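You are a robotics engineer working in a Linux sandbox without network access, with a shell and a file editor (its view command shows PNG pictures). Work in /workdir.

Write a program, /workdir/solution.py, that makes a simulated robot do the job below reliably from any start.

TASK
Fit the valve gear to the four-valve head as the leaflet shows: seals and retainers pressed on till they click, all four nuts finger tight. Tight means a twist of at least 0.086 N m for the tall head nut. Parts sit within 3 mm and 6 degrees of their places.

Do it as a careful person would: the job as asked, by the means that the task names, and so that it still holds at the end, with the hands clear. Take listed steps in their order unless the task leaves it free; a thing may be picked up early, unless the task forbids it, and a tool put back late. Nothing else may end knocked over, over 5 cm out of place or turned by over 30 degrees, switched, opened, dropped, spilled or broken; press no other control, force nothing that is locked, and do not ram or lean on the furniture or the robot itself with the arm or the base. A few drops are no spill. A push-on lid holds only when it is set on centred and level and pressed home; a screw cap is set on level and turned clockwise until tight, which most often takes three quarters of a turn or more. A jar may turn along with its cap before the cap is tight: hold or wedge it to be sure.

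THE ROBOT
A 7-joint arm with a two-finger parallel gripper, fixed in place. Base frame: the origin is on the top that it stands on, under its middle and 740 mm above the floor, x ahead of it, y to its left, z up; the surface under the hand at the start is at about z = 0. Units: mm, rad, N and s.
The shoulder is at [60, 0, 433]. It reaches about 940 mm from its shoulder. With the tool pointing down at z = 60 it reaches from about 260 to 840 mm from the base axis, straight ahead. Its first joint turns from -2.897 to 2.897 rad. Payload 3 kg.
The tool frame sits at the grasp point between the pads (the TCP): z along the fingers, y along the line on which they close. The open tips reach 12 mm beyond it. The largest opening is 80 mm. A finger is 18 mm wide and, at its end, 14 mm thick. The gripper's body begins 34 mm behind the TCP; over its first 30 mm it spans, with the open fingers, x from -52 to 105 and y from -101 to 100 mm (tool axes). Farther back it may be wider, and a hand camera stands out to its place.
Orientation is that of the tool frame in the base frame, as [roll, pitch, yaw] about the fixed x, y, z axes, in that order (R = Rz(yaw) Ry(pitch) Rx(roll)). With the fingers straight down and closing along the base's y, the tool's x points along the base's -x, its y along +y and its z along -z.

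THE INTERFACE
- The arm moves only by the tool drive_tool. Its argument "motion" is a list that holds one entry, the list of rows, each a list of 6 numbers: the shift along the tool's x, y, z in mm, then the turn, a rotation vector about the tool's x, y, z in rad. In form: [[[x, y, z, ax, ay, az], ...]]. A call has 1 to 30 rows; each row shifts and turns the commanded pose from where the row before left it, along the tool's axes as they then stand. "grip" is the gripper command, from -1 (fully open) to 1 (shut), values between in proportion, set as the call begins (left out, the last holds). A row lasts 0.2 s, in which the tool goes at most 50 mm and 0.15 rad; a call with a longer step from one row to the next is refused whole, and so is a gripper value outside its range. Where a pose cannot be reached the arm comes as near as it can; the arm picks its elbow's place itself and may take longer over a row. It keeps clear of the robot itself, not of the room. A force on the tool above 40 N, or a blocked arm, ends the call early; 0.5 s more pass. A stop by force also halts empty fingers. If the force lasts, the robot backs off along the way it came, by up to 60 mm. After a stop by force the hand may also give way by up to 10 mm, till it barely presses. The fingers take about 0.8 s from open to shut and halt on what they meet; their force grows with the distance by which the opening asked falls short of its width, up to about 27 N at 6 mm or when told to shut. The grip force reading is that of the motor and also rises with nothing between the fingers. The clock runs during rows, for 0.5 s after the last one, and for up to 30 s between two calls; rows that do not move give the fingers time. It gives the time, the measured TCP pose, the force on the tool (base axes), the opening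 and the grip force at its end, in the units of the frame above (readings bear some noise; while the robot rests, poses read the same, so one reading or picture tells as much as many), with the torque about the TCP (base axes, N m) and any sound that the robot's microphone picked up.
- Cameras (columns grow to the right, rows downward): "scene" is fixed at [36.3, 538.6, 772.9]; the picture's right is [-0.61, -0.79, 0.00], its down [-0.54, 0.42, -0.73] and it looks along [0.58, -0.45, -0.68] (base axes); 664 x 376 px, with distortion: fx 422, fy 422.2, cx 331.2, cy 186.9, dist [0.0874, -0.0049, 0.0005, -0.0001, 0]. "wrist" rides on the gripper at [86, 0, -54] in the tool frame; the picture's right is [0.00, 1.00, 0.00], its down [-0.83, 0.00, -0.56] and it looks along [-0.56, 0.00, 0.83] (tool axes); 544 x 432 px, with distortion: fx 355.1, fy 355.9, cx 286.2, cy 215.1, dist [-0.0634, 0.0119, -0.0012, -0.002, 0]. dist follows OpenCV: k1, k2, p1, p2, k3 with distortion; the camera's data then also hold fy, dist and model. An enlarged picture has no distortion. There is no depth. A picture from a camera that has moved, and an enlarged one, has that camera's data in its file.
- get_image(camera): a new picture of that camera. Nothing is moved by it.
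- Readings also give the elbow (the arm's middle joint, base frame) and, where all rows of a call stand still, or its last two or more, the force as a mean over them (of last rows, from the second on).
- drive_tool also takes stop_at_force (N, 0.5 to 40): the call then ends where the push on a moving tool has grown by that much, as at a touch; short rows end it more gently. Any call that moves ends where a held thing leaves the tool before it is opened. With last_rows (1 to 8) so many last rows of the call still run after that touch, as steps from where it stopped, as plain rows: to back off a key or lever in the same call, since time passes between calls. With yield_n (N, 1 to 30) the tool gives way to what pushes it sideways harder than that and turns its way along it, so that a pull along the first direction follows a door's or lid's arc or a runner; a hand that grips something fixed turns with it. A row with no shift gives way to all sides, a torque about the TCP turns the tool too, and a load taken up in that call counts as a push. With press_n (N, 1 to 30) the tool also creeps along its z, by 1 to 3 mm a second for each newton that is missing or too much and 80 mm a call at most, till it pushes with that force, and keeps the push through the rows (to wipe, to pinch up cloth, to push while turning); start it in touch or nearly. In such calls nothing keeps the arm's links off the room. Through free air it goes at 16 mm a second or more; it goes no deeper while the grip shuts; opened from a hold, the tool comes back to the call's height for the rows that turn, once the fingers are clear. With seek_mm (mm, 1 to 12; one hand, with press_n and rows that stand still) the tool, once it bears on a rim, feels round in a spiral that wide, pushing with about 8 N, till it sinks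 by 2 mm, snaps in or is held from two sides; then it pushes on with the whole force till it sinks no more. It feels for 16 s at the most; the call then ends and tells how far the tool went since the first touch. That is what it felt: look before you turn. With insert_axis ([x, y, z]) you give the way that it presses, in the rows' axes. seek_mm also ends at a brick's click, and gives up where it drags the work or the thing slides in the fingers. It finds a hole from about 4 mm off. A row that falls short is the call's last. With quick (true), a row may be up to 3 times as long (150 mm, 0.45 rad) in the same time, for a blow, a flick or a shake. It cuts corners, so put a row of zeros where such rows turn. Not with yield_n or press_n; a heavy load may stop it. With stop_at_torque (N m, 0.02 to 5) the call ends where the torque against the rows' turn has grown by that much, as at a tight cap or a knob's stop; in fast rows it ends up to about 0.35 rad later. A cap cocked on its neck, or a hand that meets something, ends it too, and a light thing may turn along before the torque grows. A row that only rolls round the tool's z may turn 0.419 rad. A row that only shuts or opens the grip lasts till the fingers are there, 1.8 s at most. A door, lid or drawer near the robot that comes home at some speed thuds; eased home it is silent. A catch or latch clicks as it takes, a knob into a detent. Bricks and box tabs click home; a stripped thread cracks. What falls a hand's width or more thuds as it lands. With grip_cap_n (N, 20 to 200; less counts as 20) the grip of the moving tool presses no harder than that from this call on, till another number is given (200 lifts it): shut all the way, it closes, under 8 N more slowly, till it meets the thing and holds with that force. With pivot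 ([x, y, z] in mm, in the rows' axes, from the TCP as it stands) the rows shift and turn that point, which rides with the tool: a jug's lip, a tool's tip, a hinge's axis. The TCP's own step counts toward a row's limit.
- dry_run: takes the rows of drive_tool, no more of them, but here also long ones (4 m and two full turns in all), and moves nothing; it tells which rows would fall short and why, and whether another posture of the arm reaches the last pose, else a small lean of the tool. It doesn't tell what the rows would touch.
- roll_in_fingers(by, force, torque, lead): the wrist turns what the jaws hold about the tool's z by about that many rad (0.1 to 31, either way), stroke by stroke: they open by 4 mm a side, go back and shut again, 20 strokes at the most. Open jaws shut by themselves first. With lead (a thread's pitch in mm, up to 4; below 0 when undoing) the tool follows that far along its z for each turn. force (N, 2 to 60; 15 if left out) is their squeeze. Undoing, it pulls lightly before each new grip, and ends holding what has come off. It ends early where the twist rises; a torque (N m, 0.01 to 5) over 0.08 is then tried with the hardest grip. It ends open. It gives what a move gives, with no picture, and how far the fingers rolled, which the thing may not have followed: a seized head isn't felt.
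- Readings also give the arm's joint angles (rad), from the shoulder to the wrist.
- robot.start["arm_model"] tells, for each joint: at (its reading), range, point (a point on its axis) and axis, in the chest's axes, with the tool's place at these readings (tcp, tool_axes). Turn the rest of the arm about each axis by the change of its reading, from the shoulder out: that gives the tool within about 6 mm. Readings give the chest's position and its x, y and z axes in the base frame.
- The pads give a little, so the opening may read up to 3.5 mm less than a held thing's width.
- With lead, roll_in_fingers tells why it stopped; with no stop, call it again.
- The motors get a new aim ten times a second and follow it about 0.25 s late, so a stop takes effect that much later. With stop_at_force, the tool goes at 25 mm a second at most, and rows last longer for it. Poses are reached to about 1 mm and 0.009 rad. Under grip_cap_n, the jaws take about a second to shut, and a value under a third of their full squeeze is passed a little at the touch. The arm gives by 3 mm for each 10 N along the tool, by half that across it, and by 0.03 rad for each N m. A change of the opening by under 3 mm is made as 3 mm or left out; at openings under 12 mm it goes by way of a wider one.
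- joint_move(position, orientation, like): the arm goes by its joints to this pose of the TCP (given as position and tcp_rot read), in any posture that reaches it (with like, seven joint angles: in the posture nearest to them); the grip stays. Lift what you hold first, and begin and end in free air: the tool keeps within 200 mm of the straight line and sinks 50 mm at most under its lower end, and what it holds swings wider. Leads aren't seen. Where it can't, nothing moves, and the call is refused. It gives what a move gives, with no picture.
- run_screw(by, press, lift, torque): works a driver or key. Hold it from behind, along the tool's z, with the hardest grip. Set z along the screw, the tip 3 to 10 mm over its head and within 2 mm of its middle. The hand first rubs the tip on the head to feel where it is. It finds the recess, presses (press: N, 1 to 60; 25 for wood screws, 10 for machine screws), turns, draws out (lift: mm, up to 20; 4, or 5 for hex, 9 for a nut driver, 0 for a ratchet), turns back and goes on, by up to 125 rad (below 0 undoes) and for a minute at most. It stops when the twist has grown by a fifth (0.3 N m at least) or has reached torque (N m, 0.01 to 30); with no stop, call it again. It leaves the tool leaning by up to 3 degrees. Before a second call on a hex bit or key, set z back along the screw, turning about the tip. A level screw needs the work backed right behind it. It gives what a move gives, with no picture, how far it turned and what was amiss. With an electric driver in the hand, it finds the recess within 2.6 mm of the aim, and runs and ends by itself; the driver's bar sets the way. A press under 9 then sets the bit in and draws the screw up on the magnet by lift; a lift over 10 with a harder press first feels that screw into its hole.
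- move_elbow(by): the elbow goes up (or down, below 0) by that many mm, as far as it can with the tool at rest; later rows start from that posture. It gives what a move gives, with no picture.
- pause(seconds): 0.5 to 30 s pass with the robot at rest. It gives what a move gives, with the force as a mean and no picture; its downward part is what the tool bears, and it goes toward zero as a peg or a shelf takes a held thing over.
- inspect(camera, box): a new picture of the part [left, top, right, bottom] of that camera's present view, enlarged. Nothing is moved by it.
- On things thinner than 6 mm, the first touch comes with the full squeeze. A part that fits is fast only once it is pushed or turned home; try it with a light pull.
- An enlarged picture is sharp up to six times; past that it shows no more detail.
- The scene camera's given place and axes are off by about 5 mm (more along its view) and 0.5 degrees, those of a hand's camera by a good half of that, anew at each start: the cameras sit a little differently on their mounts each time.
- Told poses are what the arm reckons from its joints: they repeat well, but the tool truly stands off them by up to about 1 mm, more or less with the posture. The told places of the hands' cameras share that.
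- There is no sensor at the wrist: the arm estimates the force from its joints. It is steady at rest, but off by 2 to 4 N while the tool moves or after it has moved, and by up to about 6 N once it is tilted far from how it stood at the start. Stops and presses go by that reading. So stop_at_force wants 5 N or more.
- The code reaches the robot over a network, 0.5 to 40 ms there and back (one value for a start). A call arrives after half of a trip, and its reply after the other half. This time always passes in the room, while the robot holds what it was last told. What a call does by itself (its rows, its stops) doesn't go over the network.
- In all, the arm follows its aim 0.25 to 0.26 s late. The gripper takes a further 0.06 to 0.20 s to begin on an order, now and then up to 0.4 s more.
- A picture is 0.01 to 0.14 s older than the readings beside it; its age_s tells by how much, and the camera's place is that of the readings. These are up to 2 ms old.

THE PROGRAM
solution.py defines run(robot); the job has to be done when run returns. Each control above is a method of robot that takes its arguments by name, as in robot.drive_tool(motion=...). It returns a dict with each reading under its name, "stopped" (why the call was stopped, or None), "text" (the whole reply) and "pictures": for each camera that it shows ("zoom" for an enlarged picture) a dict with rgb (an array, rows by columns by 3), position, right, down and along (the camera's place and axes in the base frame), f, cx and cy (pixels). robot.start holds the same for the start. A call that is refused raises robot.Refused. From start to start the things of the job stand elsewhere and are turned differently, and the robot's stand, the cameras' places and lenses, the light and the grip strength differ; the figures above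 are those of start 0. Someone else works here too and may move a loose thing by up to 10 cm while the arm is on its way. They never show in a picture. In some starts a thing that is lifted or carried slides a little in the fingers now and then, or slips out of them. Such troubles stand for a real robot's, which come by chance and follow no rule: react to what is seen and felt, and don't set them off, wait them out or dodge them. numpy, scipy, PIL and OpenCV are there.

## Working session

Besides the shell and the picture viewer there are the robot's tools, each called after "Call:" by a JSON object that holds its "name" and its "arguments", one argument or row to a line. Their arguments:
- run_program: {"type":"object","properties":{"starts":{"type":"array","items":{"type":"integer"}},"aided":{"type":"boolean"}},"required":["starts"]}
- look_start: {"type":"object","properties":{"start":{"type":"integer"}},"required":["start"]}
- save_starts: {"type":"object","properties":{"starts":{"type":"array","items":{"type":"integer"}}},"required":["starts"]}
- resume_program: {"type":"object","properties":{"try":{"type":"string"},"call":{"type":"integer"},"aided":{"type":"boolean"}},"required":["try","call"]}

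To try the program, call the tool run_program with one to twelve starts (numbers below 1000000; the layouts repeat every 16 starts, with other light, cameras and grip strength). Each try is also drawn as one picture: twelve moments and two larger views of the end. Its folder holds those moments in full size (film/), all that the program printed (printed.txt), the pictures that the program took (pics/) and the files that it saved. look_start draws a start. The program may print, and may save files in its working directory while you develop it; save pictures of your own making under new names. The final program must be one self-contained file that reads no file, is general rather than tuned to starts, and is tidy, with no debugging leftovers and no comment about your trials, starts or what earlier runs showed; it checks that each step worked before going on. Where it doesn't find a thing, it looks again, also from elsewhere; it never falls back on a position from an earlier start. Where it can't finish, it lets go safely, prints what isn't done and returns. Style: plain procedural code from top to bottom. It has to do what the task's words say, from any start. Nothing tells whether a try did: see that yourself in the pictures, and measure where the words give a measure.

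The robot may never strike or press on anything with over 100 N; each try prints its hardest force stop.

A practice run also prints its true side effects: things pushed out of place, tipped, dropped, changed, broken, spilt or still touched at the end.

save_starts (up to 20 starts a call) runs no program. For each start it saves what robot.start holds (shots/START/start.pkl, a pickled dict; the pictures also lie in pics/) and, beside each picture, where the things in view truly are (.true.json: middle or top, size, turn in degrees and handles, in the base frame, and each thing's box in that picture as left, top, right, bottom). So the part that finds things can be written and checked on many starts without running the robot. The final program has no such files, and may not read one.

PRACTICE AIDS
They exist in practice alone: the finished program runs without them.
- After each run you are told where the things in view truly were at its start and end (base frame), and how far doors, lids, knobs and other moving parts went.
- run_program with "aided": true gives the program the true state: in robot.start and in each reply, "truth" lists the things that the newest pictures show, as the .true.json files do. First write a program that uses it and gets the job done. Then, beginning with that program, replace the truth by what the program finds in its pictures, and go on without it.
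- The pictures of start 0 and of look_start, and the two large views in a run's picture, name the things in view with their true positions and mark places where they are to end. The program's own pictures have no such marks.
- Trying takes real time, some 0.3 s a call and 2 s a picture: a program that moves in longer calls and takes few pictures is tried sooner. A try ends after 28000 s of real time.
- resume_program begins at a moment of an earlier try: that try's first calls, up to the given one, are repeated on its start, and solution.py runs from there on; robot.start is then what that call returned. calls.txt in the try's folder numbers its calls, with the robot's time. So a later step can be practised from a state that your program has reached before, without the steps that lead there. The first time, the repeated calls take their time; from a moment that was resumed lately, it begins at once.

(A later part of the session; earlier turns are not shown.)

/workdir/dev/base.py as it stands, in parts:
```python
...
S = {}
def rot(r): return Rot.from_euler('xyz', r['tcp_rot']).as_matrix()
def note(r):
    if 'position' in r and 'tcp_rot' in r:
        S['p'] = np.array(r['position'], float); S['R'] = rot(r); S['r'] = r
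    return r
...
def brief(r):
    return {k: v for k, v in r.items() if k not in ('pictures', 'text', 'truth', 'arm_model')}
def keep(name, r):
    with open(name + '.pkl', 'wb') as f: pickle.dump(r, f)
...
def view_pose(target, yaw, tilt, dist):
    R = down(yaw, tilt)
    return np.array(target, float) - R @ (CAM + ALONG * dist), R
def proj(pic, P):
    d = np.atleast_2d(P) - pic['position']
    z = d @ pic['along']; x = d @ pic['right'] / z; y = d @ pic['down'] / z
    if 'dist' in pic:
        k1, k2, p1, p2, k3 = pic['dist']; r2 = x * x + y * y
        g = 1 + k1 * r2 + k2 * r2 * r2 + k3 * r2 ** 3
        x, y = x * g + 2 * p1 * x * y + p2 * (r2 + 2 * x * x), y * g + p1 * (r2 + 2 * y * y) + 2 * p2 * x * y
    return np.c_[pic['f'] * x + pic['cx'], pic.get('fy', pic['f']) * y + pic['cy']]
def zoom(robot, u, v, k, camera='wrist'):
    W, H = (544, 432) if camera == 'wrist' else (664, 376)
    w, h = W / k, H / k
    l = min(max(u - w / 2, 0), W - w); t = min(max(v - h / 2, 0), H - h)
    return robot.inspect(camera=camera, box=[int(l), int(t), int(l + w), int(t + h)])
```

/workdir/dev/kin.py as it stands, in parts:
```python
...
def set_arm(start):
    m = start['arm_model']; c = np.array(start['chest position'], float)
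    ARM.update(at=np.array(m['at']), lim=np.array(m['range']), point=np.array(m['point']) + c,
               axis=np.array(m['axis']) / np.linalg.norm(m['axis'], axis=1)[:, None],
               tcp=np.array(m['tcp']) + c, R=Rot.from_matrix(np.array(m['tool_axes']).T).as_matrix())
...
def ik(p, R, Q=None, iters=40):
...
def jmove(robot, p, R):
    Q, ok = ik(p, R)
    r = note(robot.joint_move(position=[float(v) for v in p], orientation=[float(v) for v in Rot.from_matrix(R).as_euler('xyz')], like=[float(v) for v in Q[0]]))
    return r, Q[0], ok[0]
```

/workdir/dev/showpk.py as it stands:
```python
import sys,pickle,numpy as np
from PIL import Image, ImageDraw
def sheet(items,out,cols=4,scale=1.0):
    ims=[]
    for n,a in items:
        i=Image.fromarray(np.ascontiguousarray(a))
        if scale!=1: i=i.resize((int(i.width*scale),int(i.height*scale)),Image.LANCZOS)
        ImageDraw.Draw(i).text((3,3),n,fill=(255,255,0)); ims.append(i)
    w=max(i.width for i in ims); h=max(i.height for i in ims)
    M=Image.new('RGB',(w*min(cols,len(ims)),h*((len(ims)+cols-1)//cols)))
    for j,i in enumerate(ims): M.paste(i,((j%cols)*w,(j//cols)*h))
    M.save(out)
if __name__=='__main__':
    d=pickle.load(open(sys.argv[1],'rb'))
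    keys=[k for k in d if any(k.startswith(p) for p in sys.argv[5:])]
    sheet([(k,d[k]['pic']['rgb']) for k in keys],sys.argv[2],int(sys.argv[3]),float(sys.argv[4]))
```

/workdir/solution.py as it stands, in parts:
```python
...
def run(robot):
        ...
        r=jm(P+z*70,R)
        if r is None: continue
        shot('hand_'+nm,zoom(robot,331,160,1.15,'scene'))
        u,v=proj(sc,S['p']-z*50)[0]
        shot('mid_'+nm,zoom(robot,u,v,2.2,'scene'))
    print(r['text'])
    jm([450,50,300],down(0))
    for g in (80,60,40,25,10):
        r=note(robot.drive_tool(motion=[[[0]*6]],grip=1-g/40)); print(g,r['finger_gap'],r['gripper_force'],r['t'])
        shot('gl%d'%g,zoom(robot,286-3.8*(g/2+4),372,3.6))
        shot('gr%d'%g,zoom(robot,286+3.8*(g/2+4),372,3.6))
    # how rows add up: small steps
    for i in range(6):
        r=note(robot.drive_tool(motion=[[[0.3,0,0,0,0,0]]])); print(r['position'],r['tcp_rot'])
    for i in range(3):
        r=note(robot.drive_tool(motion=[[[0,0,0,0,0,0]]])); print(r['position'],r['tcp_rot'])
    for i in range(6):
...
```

View /tmp/m.png

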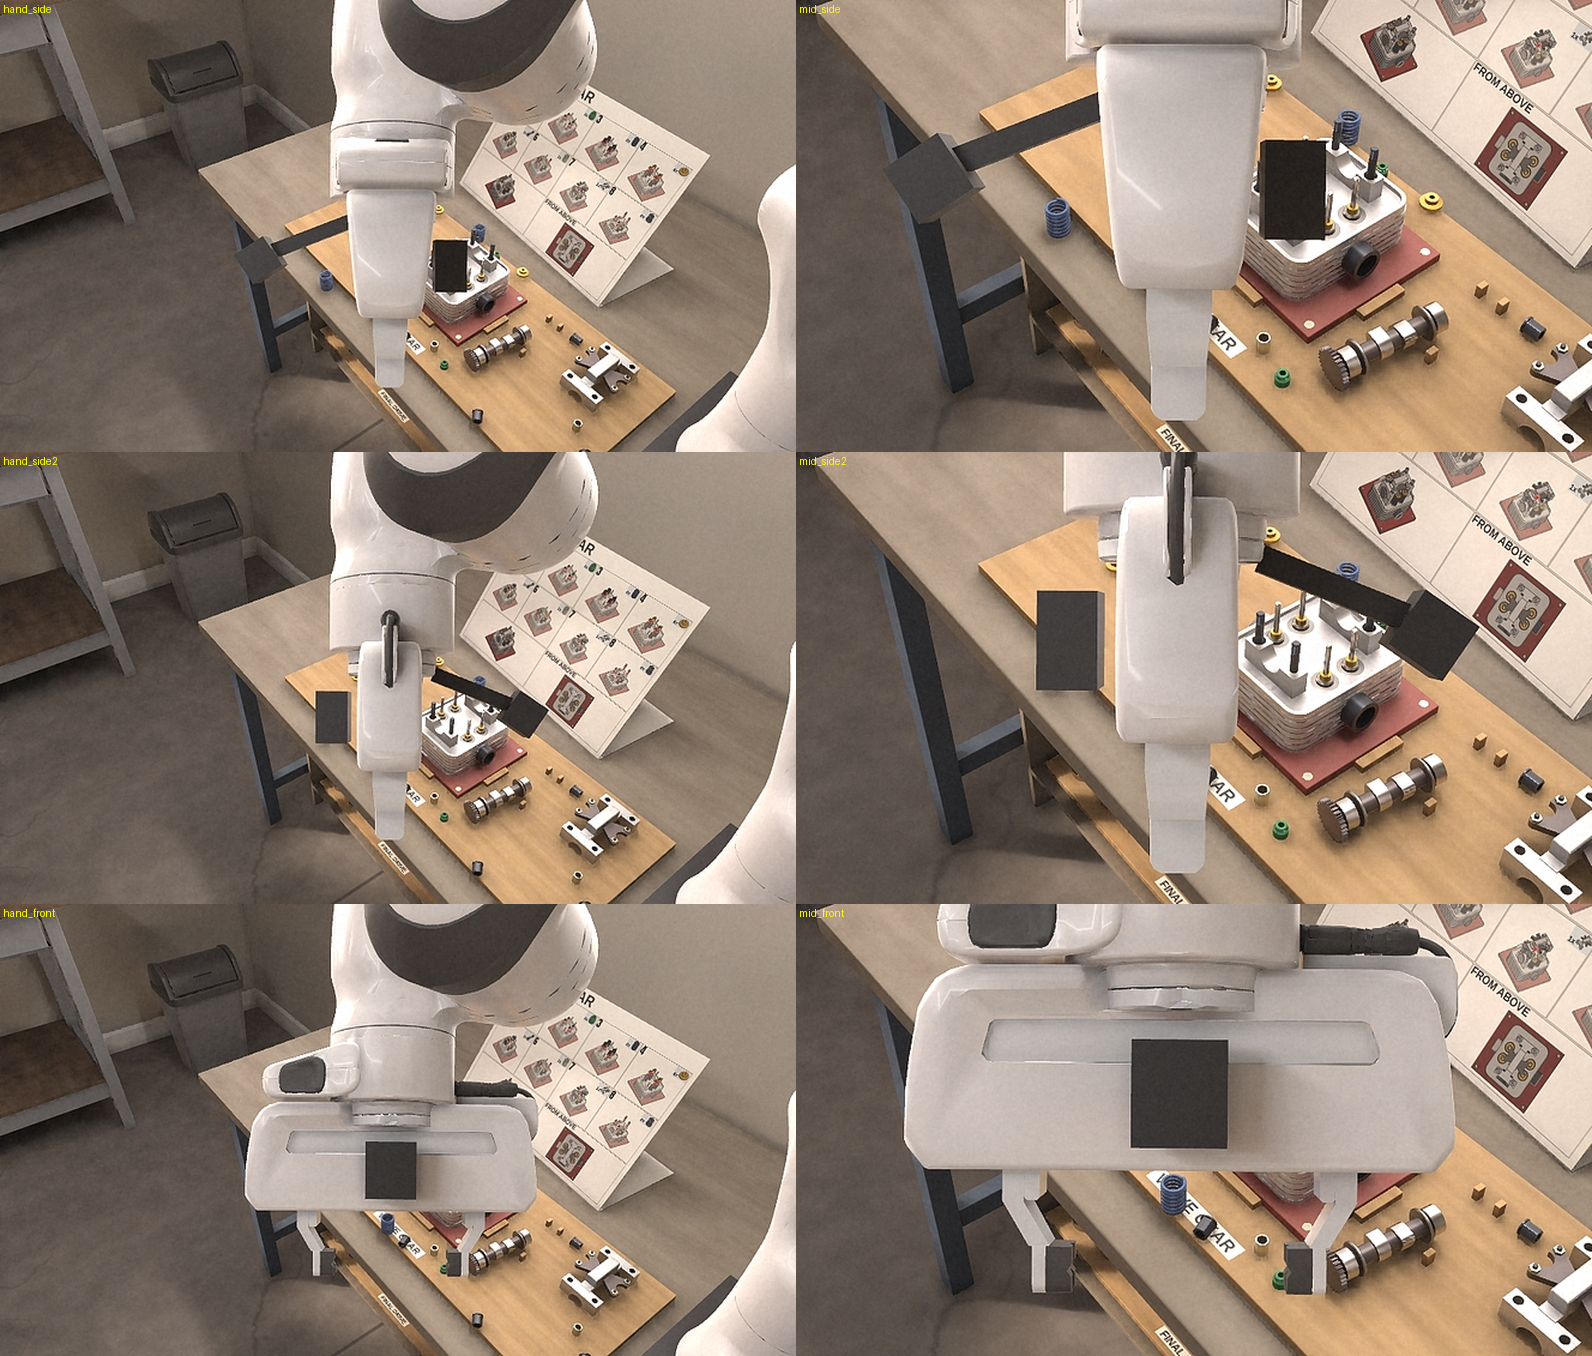

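View /tmp/m2.png

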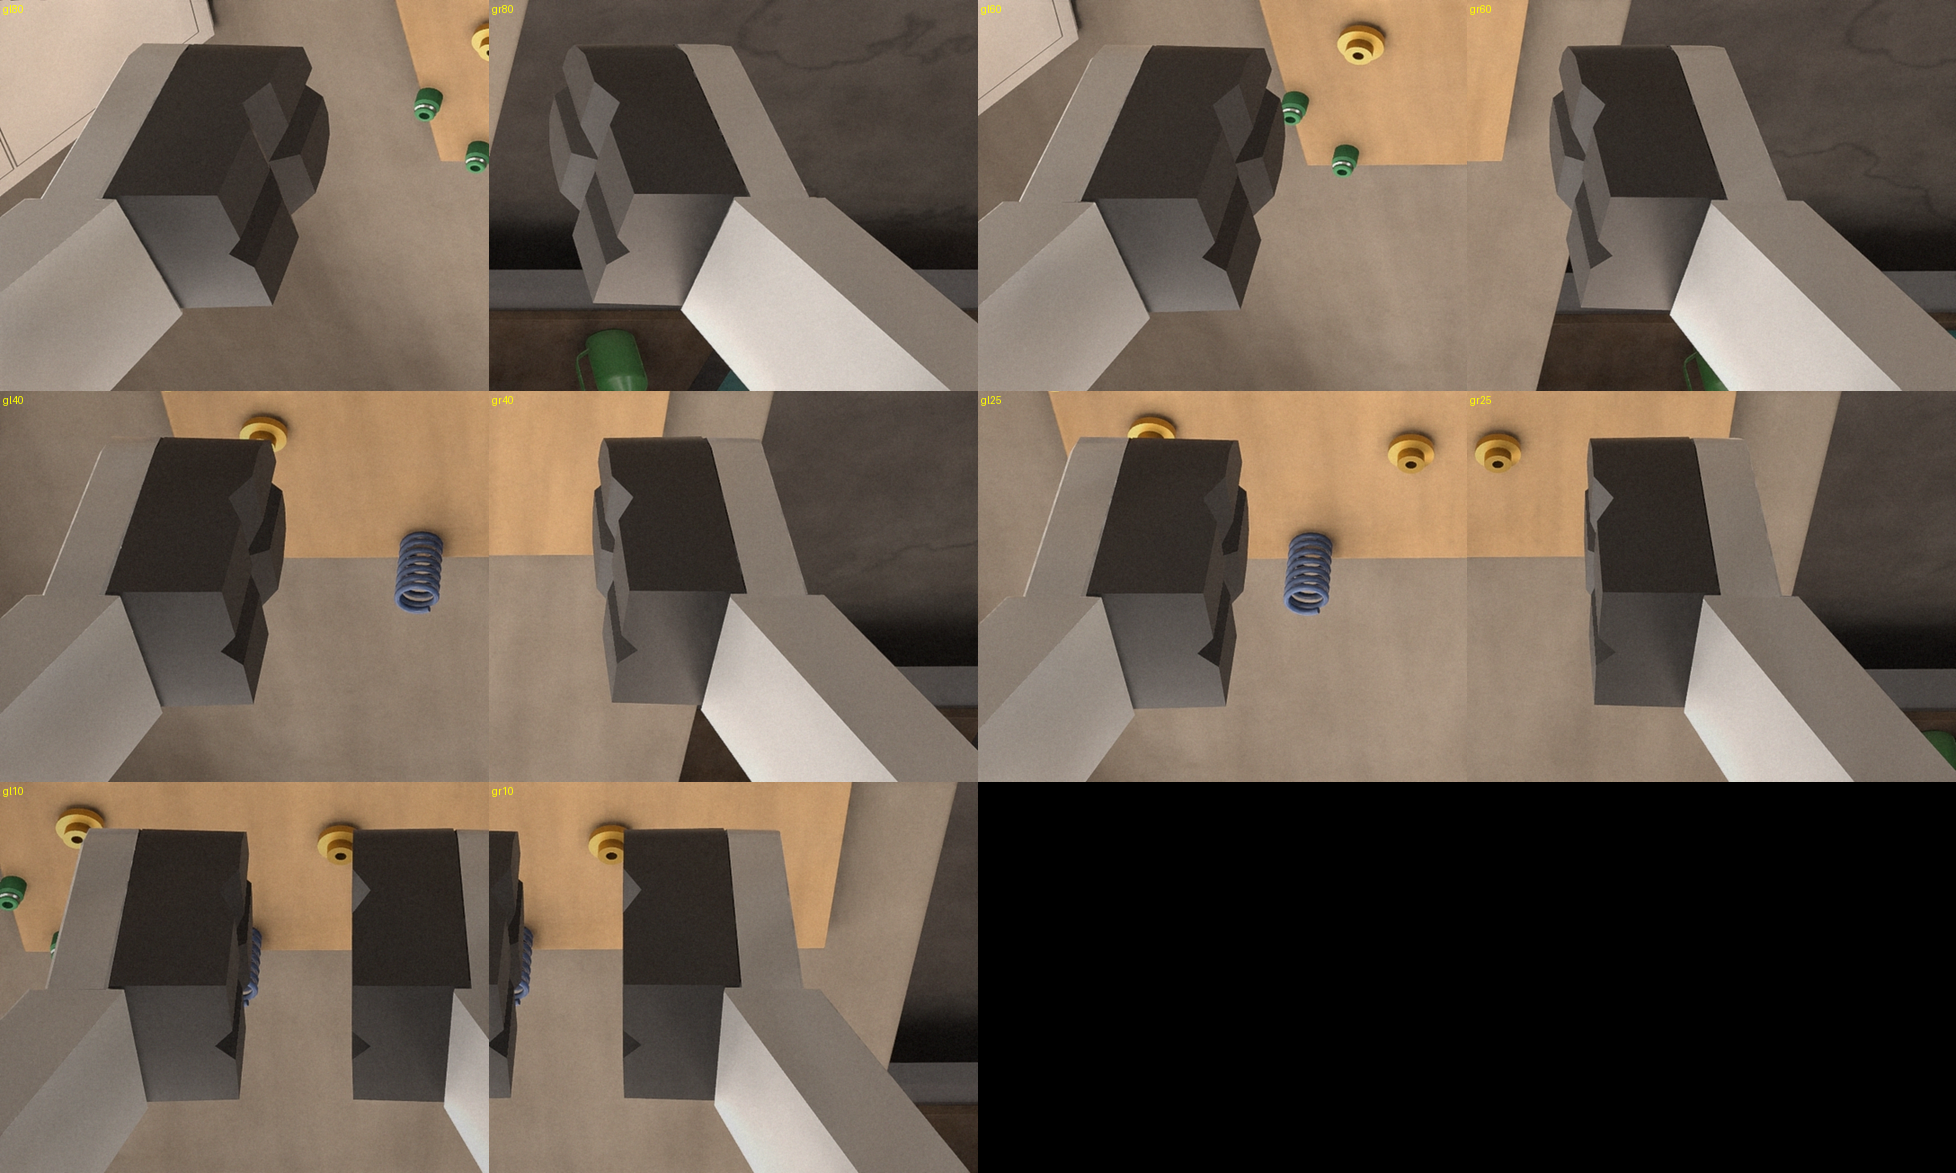

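```bash
cd /workdir; cat > dev/meas.py <<'EOF'
import pickle,numpy as np,sys
sys.path.insert(0,'/workdir/dev')
from base import *
np.set_printoptions(precision=2,suppress=True,linewidth=160)
def ray(pic,u,v):
    x=(u-pic['cx'])/pic['f']; y=(v-pic['cy'])/pic.get('fy',pic['f'])
    if 'dist' in pic:
        x,y=cv2.undistortPoints(np.array([[[x,y]]],float),np.eye(3),np.array(pic['dist']))[0,0]
    d=pic['right']*x+pic['down']*y+pic['along']; return np.array(pic['position']),d/np.linalg.norm(d)
def toolray(s,u,v):
    o,d=ray(s['pic'],u,v); R=rot(s['r']); return R.T@(o-s['r']['position']),R.T@d
def hit(od,ax,val):
    o,d=od; return o+d*(val-o[ax])/d[ax]
def tri(rays):
    A=sum(np.eye(3)-np.outer(d,d) for o,d in rays); b=sum((np.eye(3)-np.outer(d,d))@o for o,d in rays)
    P=np.linalg.solve(A,b); return P,[round(float(np.linalg.norm(np.cross(P-o,d))),2) for o,d in rays]
EOF
python3 - <<'EOF'
import sys; sys.path.insert(0,'dev')
from meas import *
d=pickle.load(open('runs/006_start0/survey.pkl','rb'))
def m(k,U,V,ax,val,name):
    ox=796 if k.startswith('mid') else 0; oy={'side':0,'side2':452,'front':904}[k.split('_')[1]]
    print(name,hit(toolray(d[k],(U-ox)/1.2,(V-oy)/1.2),ax,val))
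for n,U,V,y in [('tip',1178,872,48),('tipL',1150,860,48),('tipR',1205,860,48),('bodyL',1118,735,100),('bodyR',1236,735,100),('boxLL',1037,690,16),('boxUL',1037,590,16),('cam low',1452,679,14),('cam out',1480,630,14),('cam up',1430,591,14),('cam in',1393,646,14),('l7',1065,510,0),('l7',1299,510,0)]:
    m('mid_side2',U,V,1,y,n)
for n,U,V,y in [('tip',1178,420,-48),('bodyL',1118,280,-100),('bodyR',1240,280,-100),('bodyL',1098,60,-100),('bodyR',1264,60,-100),('boxLL',1325,239,-16),('cam low',918,221,-14),('cam out',886,176,-14)]:
    m('mid_side',U,V,1,y,n)
for n,U,V,x in [('box',1131,1147,-52),('box',1228,1147,-52),('body',905,1135,0),('body',1455,1135,0),('body',925,1170,-20),('f',1003,1175,-10),('f',1003,1200,-10),('f',1031,1245,-9),('f',1031,1293,-9),('f',1069,1293,-9),('f',1286,1293,-9),('f',1326,1293,-9),('f',1357,1200,-10),('padtop',1069,1241,-9),('inner',1040,1200,-10)]:
    m('mid_front',U,V,0,x,n)
for n,U,V,x in [('pilot',264,1085,-30),('pilot',275,1055,-30),('l7',330,1030,0),('l7',455,1030,0)]: m('hand_front',U,V,0,x,n)
# finger features by stereo over the openings
def f(k,U,V):
    i=['gl80','gr80','gl60','gr60','gl40','gr40','gl25','gr25','gl10','gr10'].index(k)
    o,dd=toolray(d[k],(U-(i%4)*489)/0.9,(V-(i//4)*391)/0.9); g=d[k]['r']['finger_gap']/2
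    return o-np.array([0,g if k[1]=='r' else -g,0]),dd
print('pad top front inner L',tri([f('gl80',218,195),f('gl60',1197,198),f('gl40',221,592),f('gl25',1203,593),f('gl10',226,985)]))
print('pad top front outer L',tri([f('gl80',104,196),f('gl60',1082,200),f('gl40',105,594),f('gl25',1087,595),f('gl10',110,987)]))
print('pad top back inner L',tri([f('gl80',272,304),f('gl60',1241,308),f('gl40',254,703),f('gl25',1226,706),f('gl10',239,1098)]))
print('groove top L',tri([f('gl80',230,254),f('gl60',1203,257),f('gl40',221,651),f('gl25',1199,653),f('gl10',216,1045)]))
print('groove front L',tri([f('gl80',243,104),f('gl60',1214,105),f('gl40',230,498)]))
print('tip front inner L',tri([f('gl80',303,47),f('gl60',1264,48),f('gl40',271,441),f('gl25',1238,441),f('gl10',246,832)]))
print('pad top front inner R',tri([f('gr80',634,194),f('gr60',1611,197),f('gr40',628,591),f('gr25',1602,593),f('gr10',624,986)]))
print('groove top R',tri([f('gr80',629,251),f('gr60',1612,255),f('gr40',637,650),f('gr25',1615,651),f('gr10',640,1045)]))
print('groove front R',tri([f('gr80',620,103),f('gr60',1605,104),f('gr40',633,498),f('gr25',1613,498),f('gr10',641,890)]))
EOF
```

```text
tip [-5.8  48.   12.76]
tipL [-15.29  48.     8.65]
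tipR [ 3.37 48.    8.72]
bodyL [-22.31 100.   -38.94]
bodyR [ 12.26 100.   -38.81]
boxLL [-57.94  16.   -47.32]
boxUL [-57.78  16.   -84.08]
cam low [ 95.04  14.   -50.68]
cam out [105.43  14.   -68.72]
cam up [ 87.02  14.   -83.19]
cam in [ 73.3   14.   -62.94]
l7 [ -49.23    0.   -115.05]
l7 [  40.06    0.   -114.68]
tip [  6.13 -48.    12.91]
bodyL [  23.08 -100.    -39.17]
bodyR [ -12.63 -100.    -39.16]
bodyL [  28.96 -100.   -103.54]
bodyR [ -19.65 -100.   -103.58]
boxLL [-47.48 -16.   -46.65]
cam low [102.39 -14.   -53.18]
cam out [114.18 -14.   -69.77]
box [-52.   -21.42 -47.2 ]
box [-52.    11.3  -47.11]
body [   0.   -110.95  -48.64]
body [  0.   100.11 -48.11]
body [-20.   -98.55 -36.9 ]
f [-10.   -71.73 -34.1 ]
f [-10.   -71.75 -24.72]
f [ -9.   -61.46  -7.67]
f [ -9.   -61.51  10.38]
f [ -9.   -47.23  10.42]
f [-9.   34.34 10.65]
f [-9.   49.38 10.69]
f [-10.    60.96 -24.37]
padtop [ -9.   -47.18  -9.13]
inner [-10.   -57.89 -24.69]
pilot [ -30.    -90.65 -122.51]
pilot [ -30.    -83.17 -142.69]
l7 [   0.    -49.5  -166.02]
l7 [   0.     41.04 -165.84]
pad top front inner L (array([ 3.52, -5.34, -3.35]), [0.09, 0.06, 0.07, 0.03, 0.03])
pad top front outer L (array([  3.8 , -14.51,  -3.66]), [0.06, 0.04, 0.1, 0.02, 0.04])
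pad top back inner L (array([-13.67,  -5.25,  -3.52]), [0.08, 0.08, 0.03, 0.06, 0.05])
groove top L (array([-5.04, -6.69, -3.53]), [0.14, 0.06, 0.08, 0.09, 0.04])
groove front L (array([ 3.75, -6.63,  5.17]), [0.13, 0.1, 0.03])
tip front inner L (array([ 0.4 , -5.28, 13.87]), [0.09, 0.11, 0.03, 0.04, 0.03])
pad top front inner R (array([ 3.81, -5.26, -3.65]), [0.12, 0.13, 0.12, 0.09, 0.1])
groove top R (array([-4.66, -3.84, -3.81]), [0.13, 0.09, 0.0, 0.09, 0.0])
groove front R (array([ 4.02, -3.75,  4.92]), [0.17, 0.1, 0.02, 0.08, 0.06])
```

```bash
cd /workdir; python3 - <<'EOF'
import sys; sys.path.insert(0,'dev')
from meas import *
from showpk import sheet
# top-down rectified scene pictures
items=[]
for i in range(16):
    s=pickle.load(open(f'shots/{i}/start.pkl','rb')); pic=s['pictures']['scene']
    X,Y=np.meshgrid(np.arange(-100,1000,2.5),np.arange(600,-900,-2.5))
    uv=proj(pic,np.c_[X.ravel(),Y.ravel(),np.full(X.size,6.)]).astype(np.float32)
    im=cv2.remap(pic['rgb'],uv[:,0].reshape(X.shape),uv[:,1].reshape(X.shape),cv2.INTER_LINEAR)
    cv2.circle(im,(64,240),3,(255,0,0),-1); cv2.circle(im,(64,240),int(780/2.5),(255,0,0),1); cv2.circle(im,(64,240),int(200/2.5),(255,0,0),1)
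    items.append((str(i),im)); print(i,pic['position'])
sheet(items[:8],'/tmp/m.png',4); sheet(items[8:],'/tmp/m2.png',4)
EOF
```

```text
0 [ 36.3 538.6 772.9]
1 [933.3 896.  691.4]
2 [961.7 724.7 842.6]
3 [1290.7  581.2  361.3]
4 [  680.7 -1074.9   711.6]
5 [-44.6 892.8 673.5]
6 [1139.2   11.1  818.7]
7 [  399.7 -1133.    719.5]
8 [1313.4  435.3  403.8]
9 [1173.6  -24.1  883.8]
10 [1316.4  224.5  672.3]
11 [ 50.5 537.6 320.8]
12 [185.8 725.3 470.1]
13 [892.8 637.  904.1]
14 [ 645.9  409.4 1011.8]
15 [1086.3  771.1  703.8]
```

View /tmp/m.png

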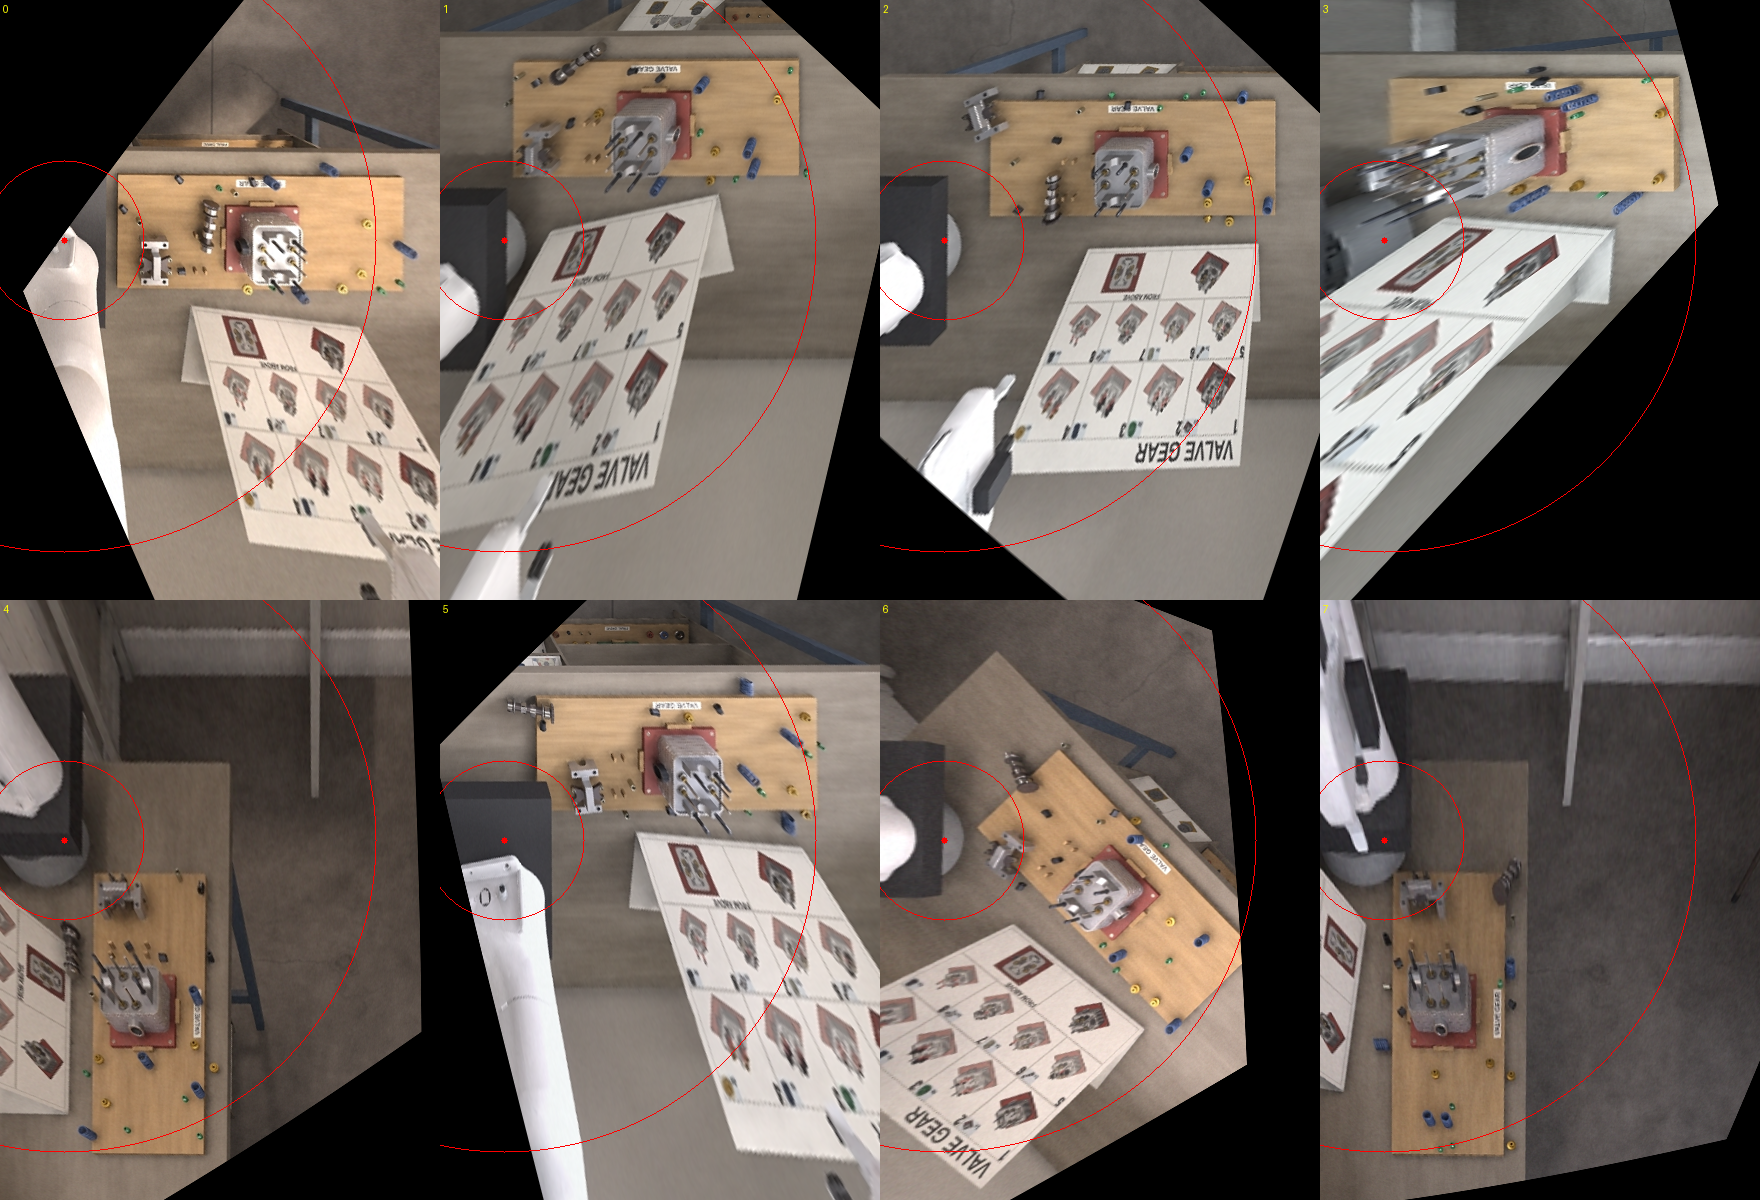

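View /tmp/m2.png

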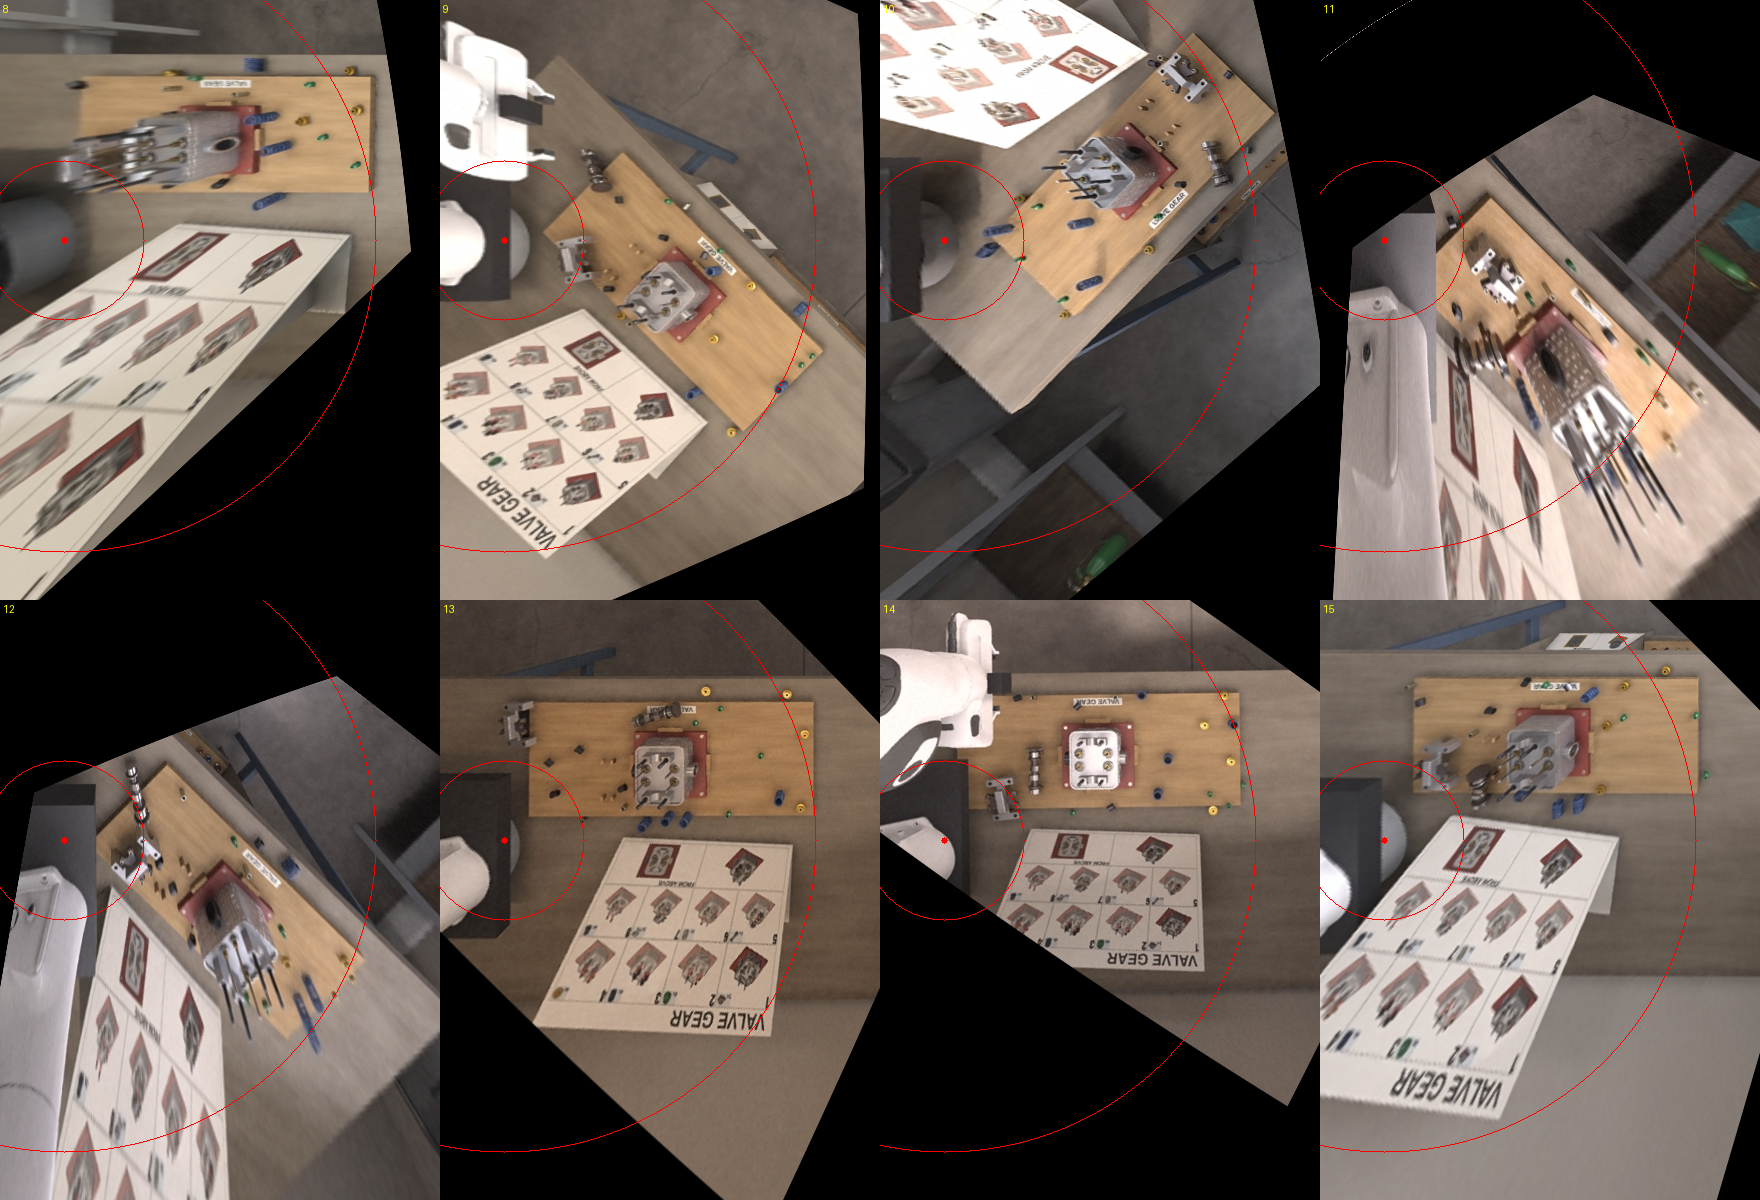

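```bash
cd /workdir; cat > dev/board.py <<'EOF'
def rectify(pic, xs, ys, z, frame=np.eye(4)):
    X, Y = np.meshgrid(xs, ys)
    P = np.c_[X.ravel(), Y.ravel(), np.full(X.size, float(z))] @ frame[:3, :3].T + frame[:3, 3]
    uv = proj(pic, P).astype(np.float32)
    d = P - pic['position']; a = d @ pic['along']
    h, w = pic['rgb'].shape[:2]
    ok = (a > 0.6 * np.linalg.norm(d, axis=1)) & (uv[:, 0] > 0) & (uv[:, 0] < w - 1) & (uv[:, 1] > 0) & (uv[:, 1] < h - 1)
    return cv2.remap(pic['rgb'], uv[:, 0].reshape(X.shape), uv[:, 1].reshape(X.shape), cv2.INTER_LINEAR), ok.reshape(X.shape)
def find_board(pics):
    xs, ys = np.arange(-200, 1100, 5.), np.arange(-1000, 1000, 5.)
    wood = np.zeros((len(ys), len(xs)), np.float32); red = wood.copy(); n = wood + 1e-3
    for pic in pics:
        im, ok = rectify(pic, xs, ys, 14)
        r, g, b = np.log(cv2.GaussianBlur(im, (3, 3), 0).astype(np.float32) + 8).transpose(2, 0, 1)
        y = g - b - np.median((g - b)[ok]); c = r - g - np.median((r - g)[ok])
        wood += ok * np.where((y > 0.14) & (c > 0.03) & (c < 0.35), 1, -0.5)
        red += ok * ((c > 0.25) & (y < 0.14)); n += ok
    wood /= n; red /= n
    X, Y = np.meshgrid(np.arange(-90, 91) * 5., np.arange(-90, 91) * 5.)
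    best = (-1e9,)
    for a in np.radians(np.arange(0, 180, 2.5)):
        u, v = np.abs(X * np.cos(a) + Y * np.sin(a)), np.abs(Y * np.cos(a) - X * np.sin(a))
        plate = (u < 90) & (v < 90)
        k = np.where((u < 355) & (v < 143), 1., 0) - 1.0 * ((u < 385) & (v < 173)) * ((u > 360) | (v > 148))
        s = cv2.filter2D(wood, -1, (k * ~plate).astype(np.float32), borderType=cv2.BORDER_CONSTANT) + 3 * cv2.filter2D(red, -1, plate.astype(np.float32), borderType=cv2.BORDER_CONSTANT)
        i, j = np.unravel_index(s.argmax(), s.shape)
        if s[i, j] > best[0]: best = (float(s[i, j]), xs[j], ys[i], a)
    return best
EOF
python3 - <<'EOF'
import sys; sys.path.insert(0,'dev')
from meas import *
exec(open('dev/board.py').read())
for i in range(16):
    s=pickle.load(open(f'shots/{i}/start.pkl','rb'))
    t=time.time(); b=find_board([s['pictures']['scene']]); print(i,np.round(b[:3]),np.degrees(b[3]).round(1),round(time.time()-t,1), round(np.hypot(b[1]-60,b[2])))
EOF
```

```text
0 [6607.  545.   25.] 0.0 0.7 486
1 [6484.  445.  315.] 0.0 0.7 497
2 [7224.  535.  210.] 0.0 0.7 519
3 [5286.  455.  270.] 0.0 0.7 478
4 [6430.  275. -435.] 90.0 0.7 485
5 [6155.  490.  225.] 0.0 0.7 485
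6 [6842.  495. -115.] 135.0 0.7 450
7 [6815.  220. -440.] 90.0 0.7 468
8 [5294.  485.  270.] 0.0 0.7 504
9 [7226.  510. -120.] 135.0 0.7 466
10 [6474.  540.  165.] 45.0 0.7 508
11 [3322.  470. -230.] 135.0 0.7 470
12 [5233.  465. -145.] 135.0 0.7 430
13 [7553.  480.  210.] 0.0 0.7 470
14 [5985.  445.  225.] 0.0 0.7 446
15 [6591.  495.  270.] 0.0 0.7 512
```

```bash
cd /workdir && cat dev/base.py dev/kin.py dev/board.py > solution.py; cat >> solution.py <<'EOF'
def run(robot):
    note(robot.start); set_arm(robot.start)
    out={}; truth={}
    def shot(name,r):
        out[name]=dict(pic=list(r['pictures'].values())[0],r=brief(S['r']))
        for t in r.get('truth',[]) if isinstance(r.get('truth',[]),list) else r['truth']['things']:
            truth[(t['name'],tuple(t['centre']))]=t
    def look(c,yaws,tilts,dists,zmin=185):
        C=[(y,t,d) for d in dists for t in tilts for y in yaws]
        PR=[view_pose(c,*k) for k in C]
        Q,ok=ik(np.array([p for p,R in PR]),np.array([R for p,R in PR]))
        for (p,R),o,q in zip(PR,ok,Q):
            if o and p[2]>zmin and abs(q[2])<0.5 and np.hypot(p[0]-60,p[1])>270:
                try: jmove(robot,p,R); return True
                except robot.Refused as e: print('refused',e)
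        print('no view',c); return False
    s,x,y,a=find_board([robot.start['pictures']['scene']])
    H=np.array([x,y,12.]); e=np.array([np.cos(a),np.sin(a),0])
    out['board']=(x,y,a)
    for i,o in enumerate((-250,0,250)):
        c=H+e*o; rad=np.arctan2(c[1],c[0]-60)
        ys=sorted([a+k*np.pi/2 for k in range(4)],key=lambda v:-np.cos(v-rad))
        if look(c,ys[:1],[0.595,0.45,0.3,0.15,0.75,0.9],[450,480]) or look(c,ys,[0.595,0.45,0.3,0.15,0.75],[450,480]):
            shot('sv%d'%i,robot.get_image(camera='wrist'))
            for j,(u,v) in enumerate([(136,108),(408,108),(136,270),(408,270)]): shot('sv%d_%d'%(i,j),zoom(robot,u,v,1.9))
    rad=np.arctan2(y,x-60)
    ys=sorted([a+k*np.pi/2 for k in range(4)],key=lambda v:-np.cos(v-rad))
    for i,(yaw,t) in enumerate([(ys[0],0.595),(ys[0],0),(ys[1],0),(ys[2],0),(ys[3],0)]):
        if look([x,y,75],[yaw],[t],[240]):
            shot('head%d'%i,zoom(robot,286,215,1.5))
    for o in (-230,230):
        c=H+e*o
        if np.hypot(c[0]-60,c[1])>480:
            look(H+e*o*0.6,[a if o>0 else a+np.pi],[0.595],[300])
            shot('fl',zoom(robot,286-3.8*44,372,3.6)); shot('fr',zoom(robot,286+3.8*44,372,3.6)); break
    T=list(truth.values())
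    T.sort(key=lambda t:np.dot(t['centre'],e))
    for i,t in enumerate(T):
        c=np.array(t['centre']); rad=np.arctan2(c[1],c[0]-60); big=max(t['size'])>50
        if max(t['size'])>120: continue
        if look(c,rad+np.array([0,0.5,-0.5,1,-1,1.6,-1.6,2.3,-2.3]),[0,-0.2,0.3,0.6],[280,320]):
            shot('p%d'%i,zoom(robot,286,215,2.4 if big else 6)); out['p%d'%i]['truth']=t
            j=(i+1)%len(T); u,v=proj(robot.start['pictures']['wrist']|{k:out['p%d'%i]['pic'][k] for k in('position','right','down','along')},np.array(T[j]['centre']))[0]
            if 30<u<514 and 30<v<310:
                shot('q%d'%j,zoom(robot,u,v,2.4 if max(T[j]['size'])>50 else 6)); out['q%d'%j]['truth']=T[j]
    out['truth']=list(truth.values()); out['start']=robot.start
    print(len(truth),[t['name'] for t in truth.values() if max(t['size'])>120])
    keep('survey',out)
EOF
```

```text
(no output)
```

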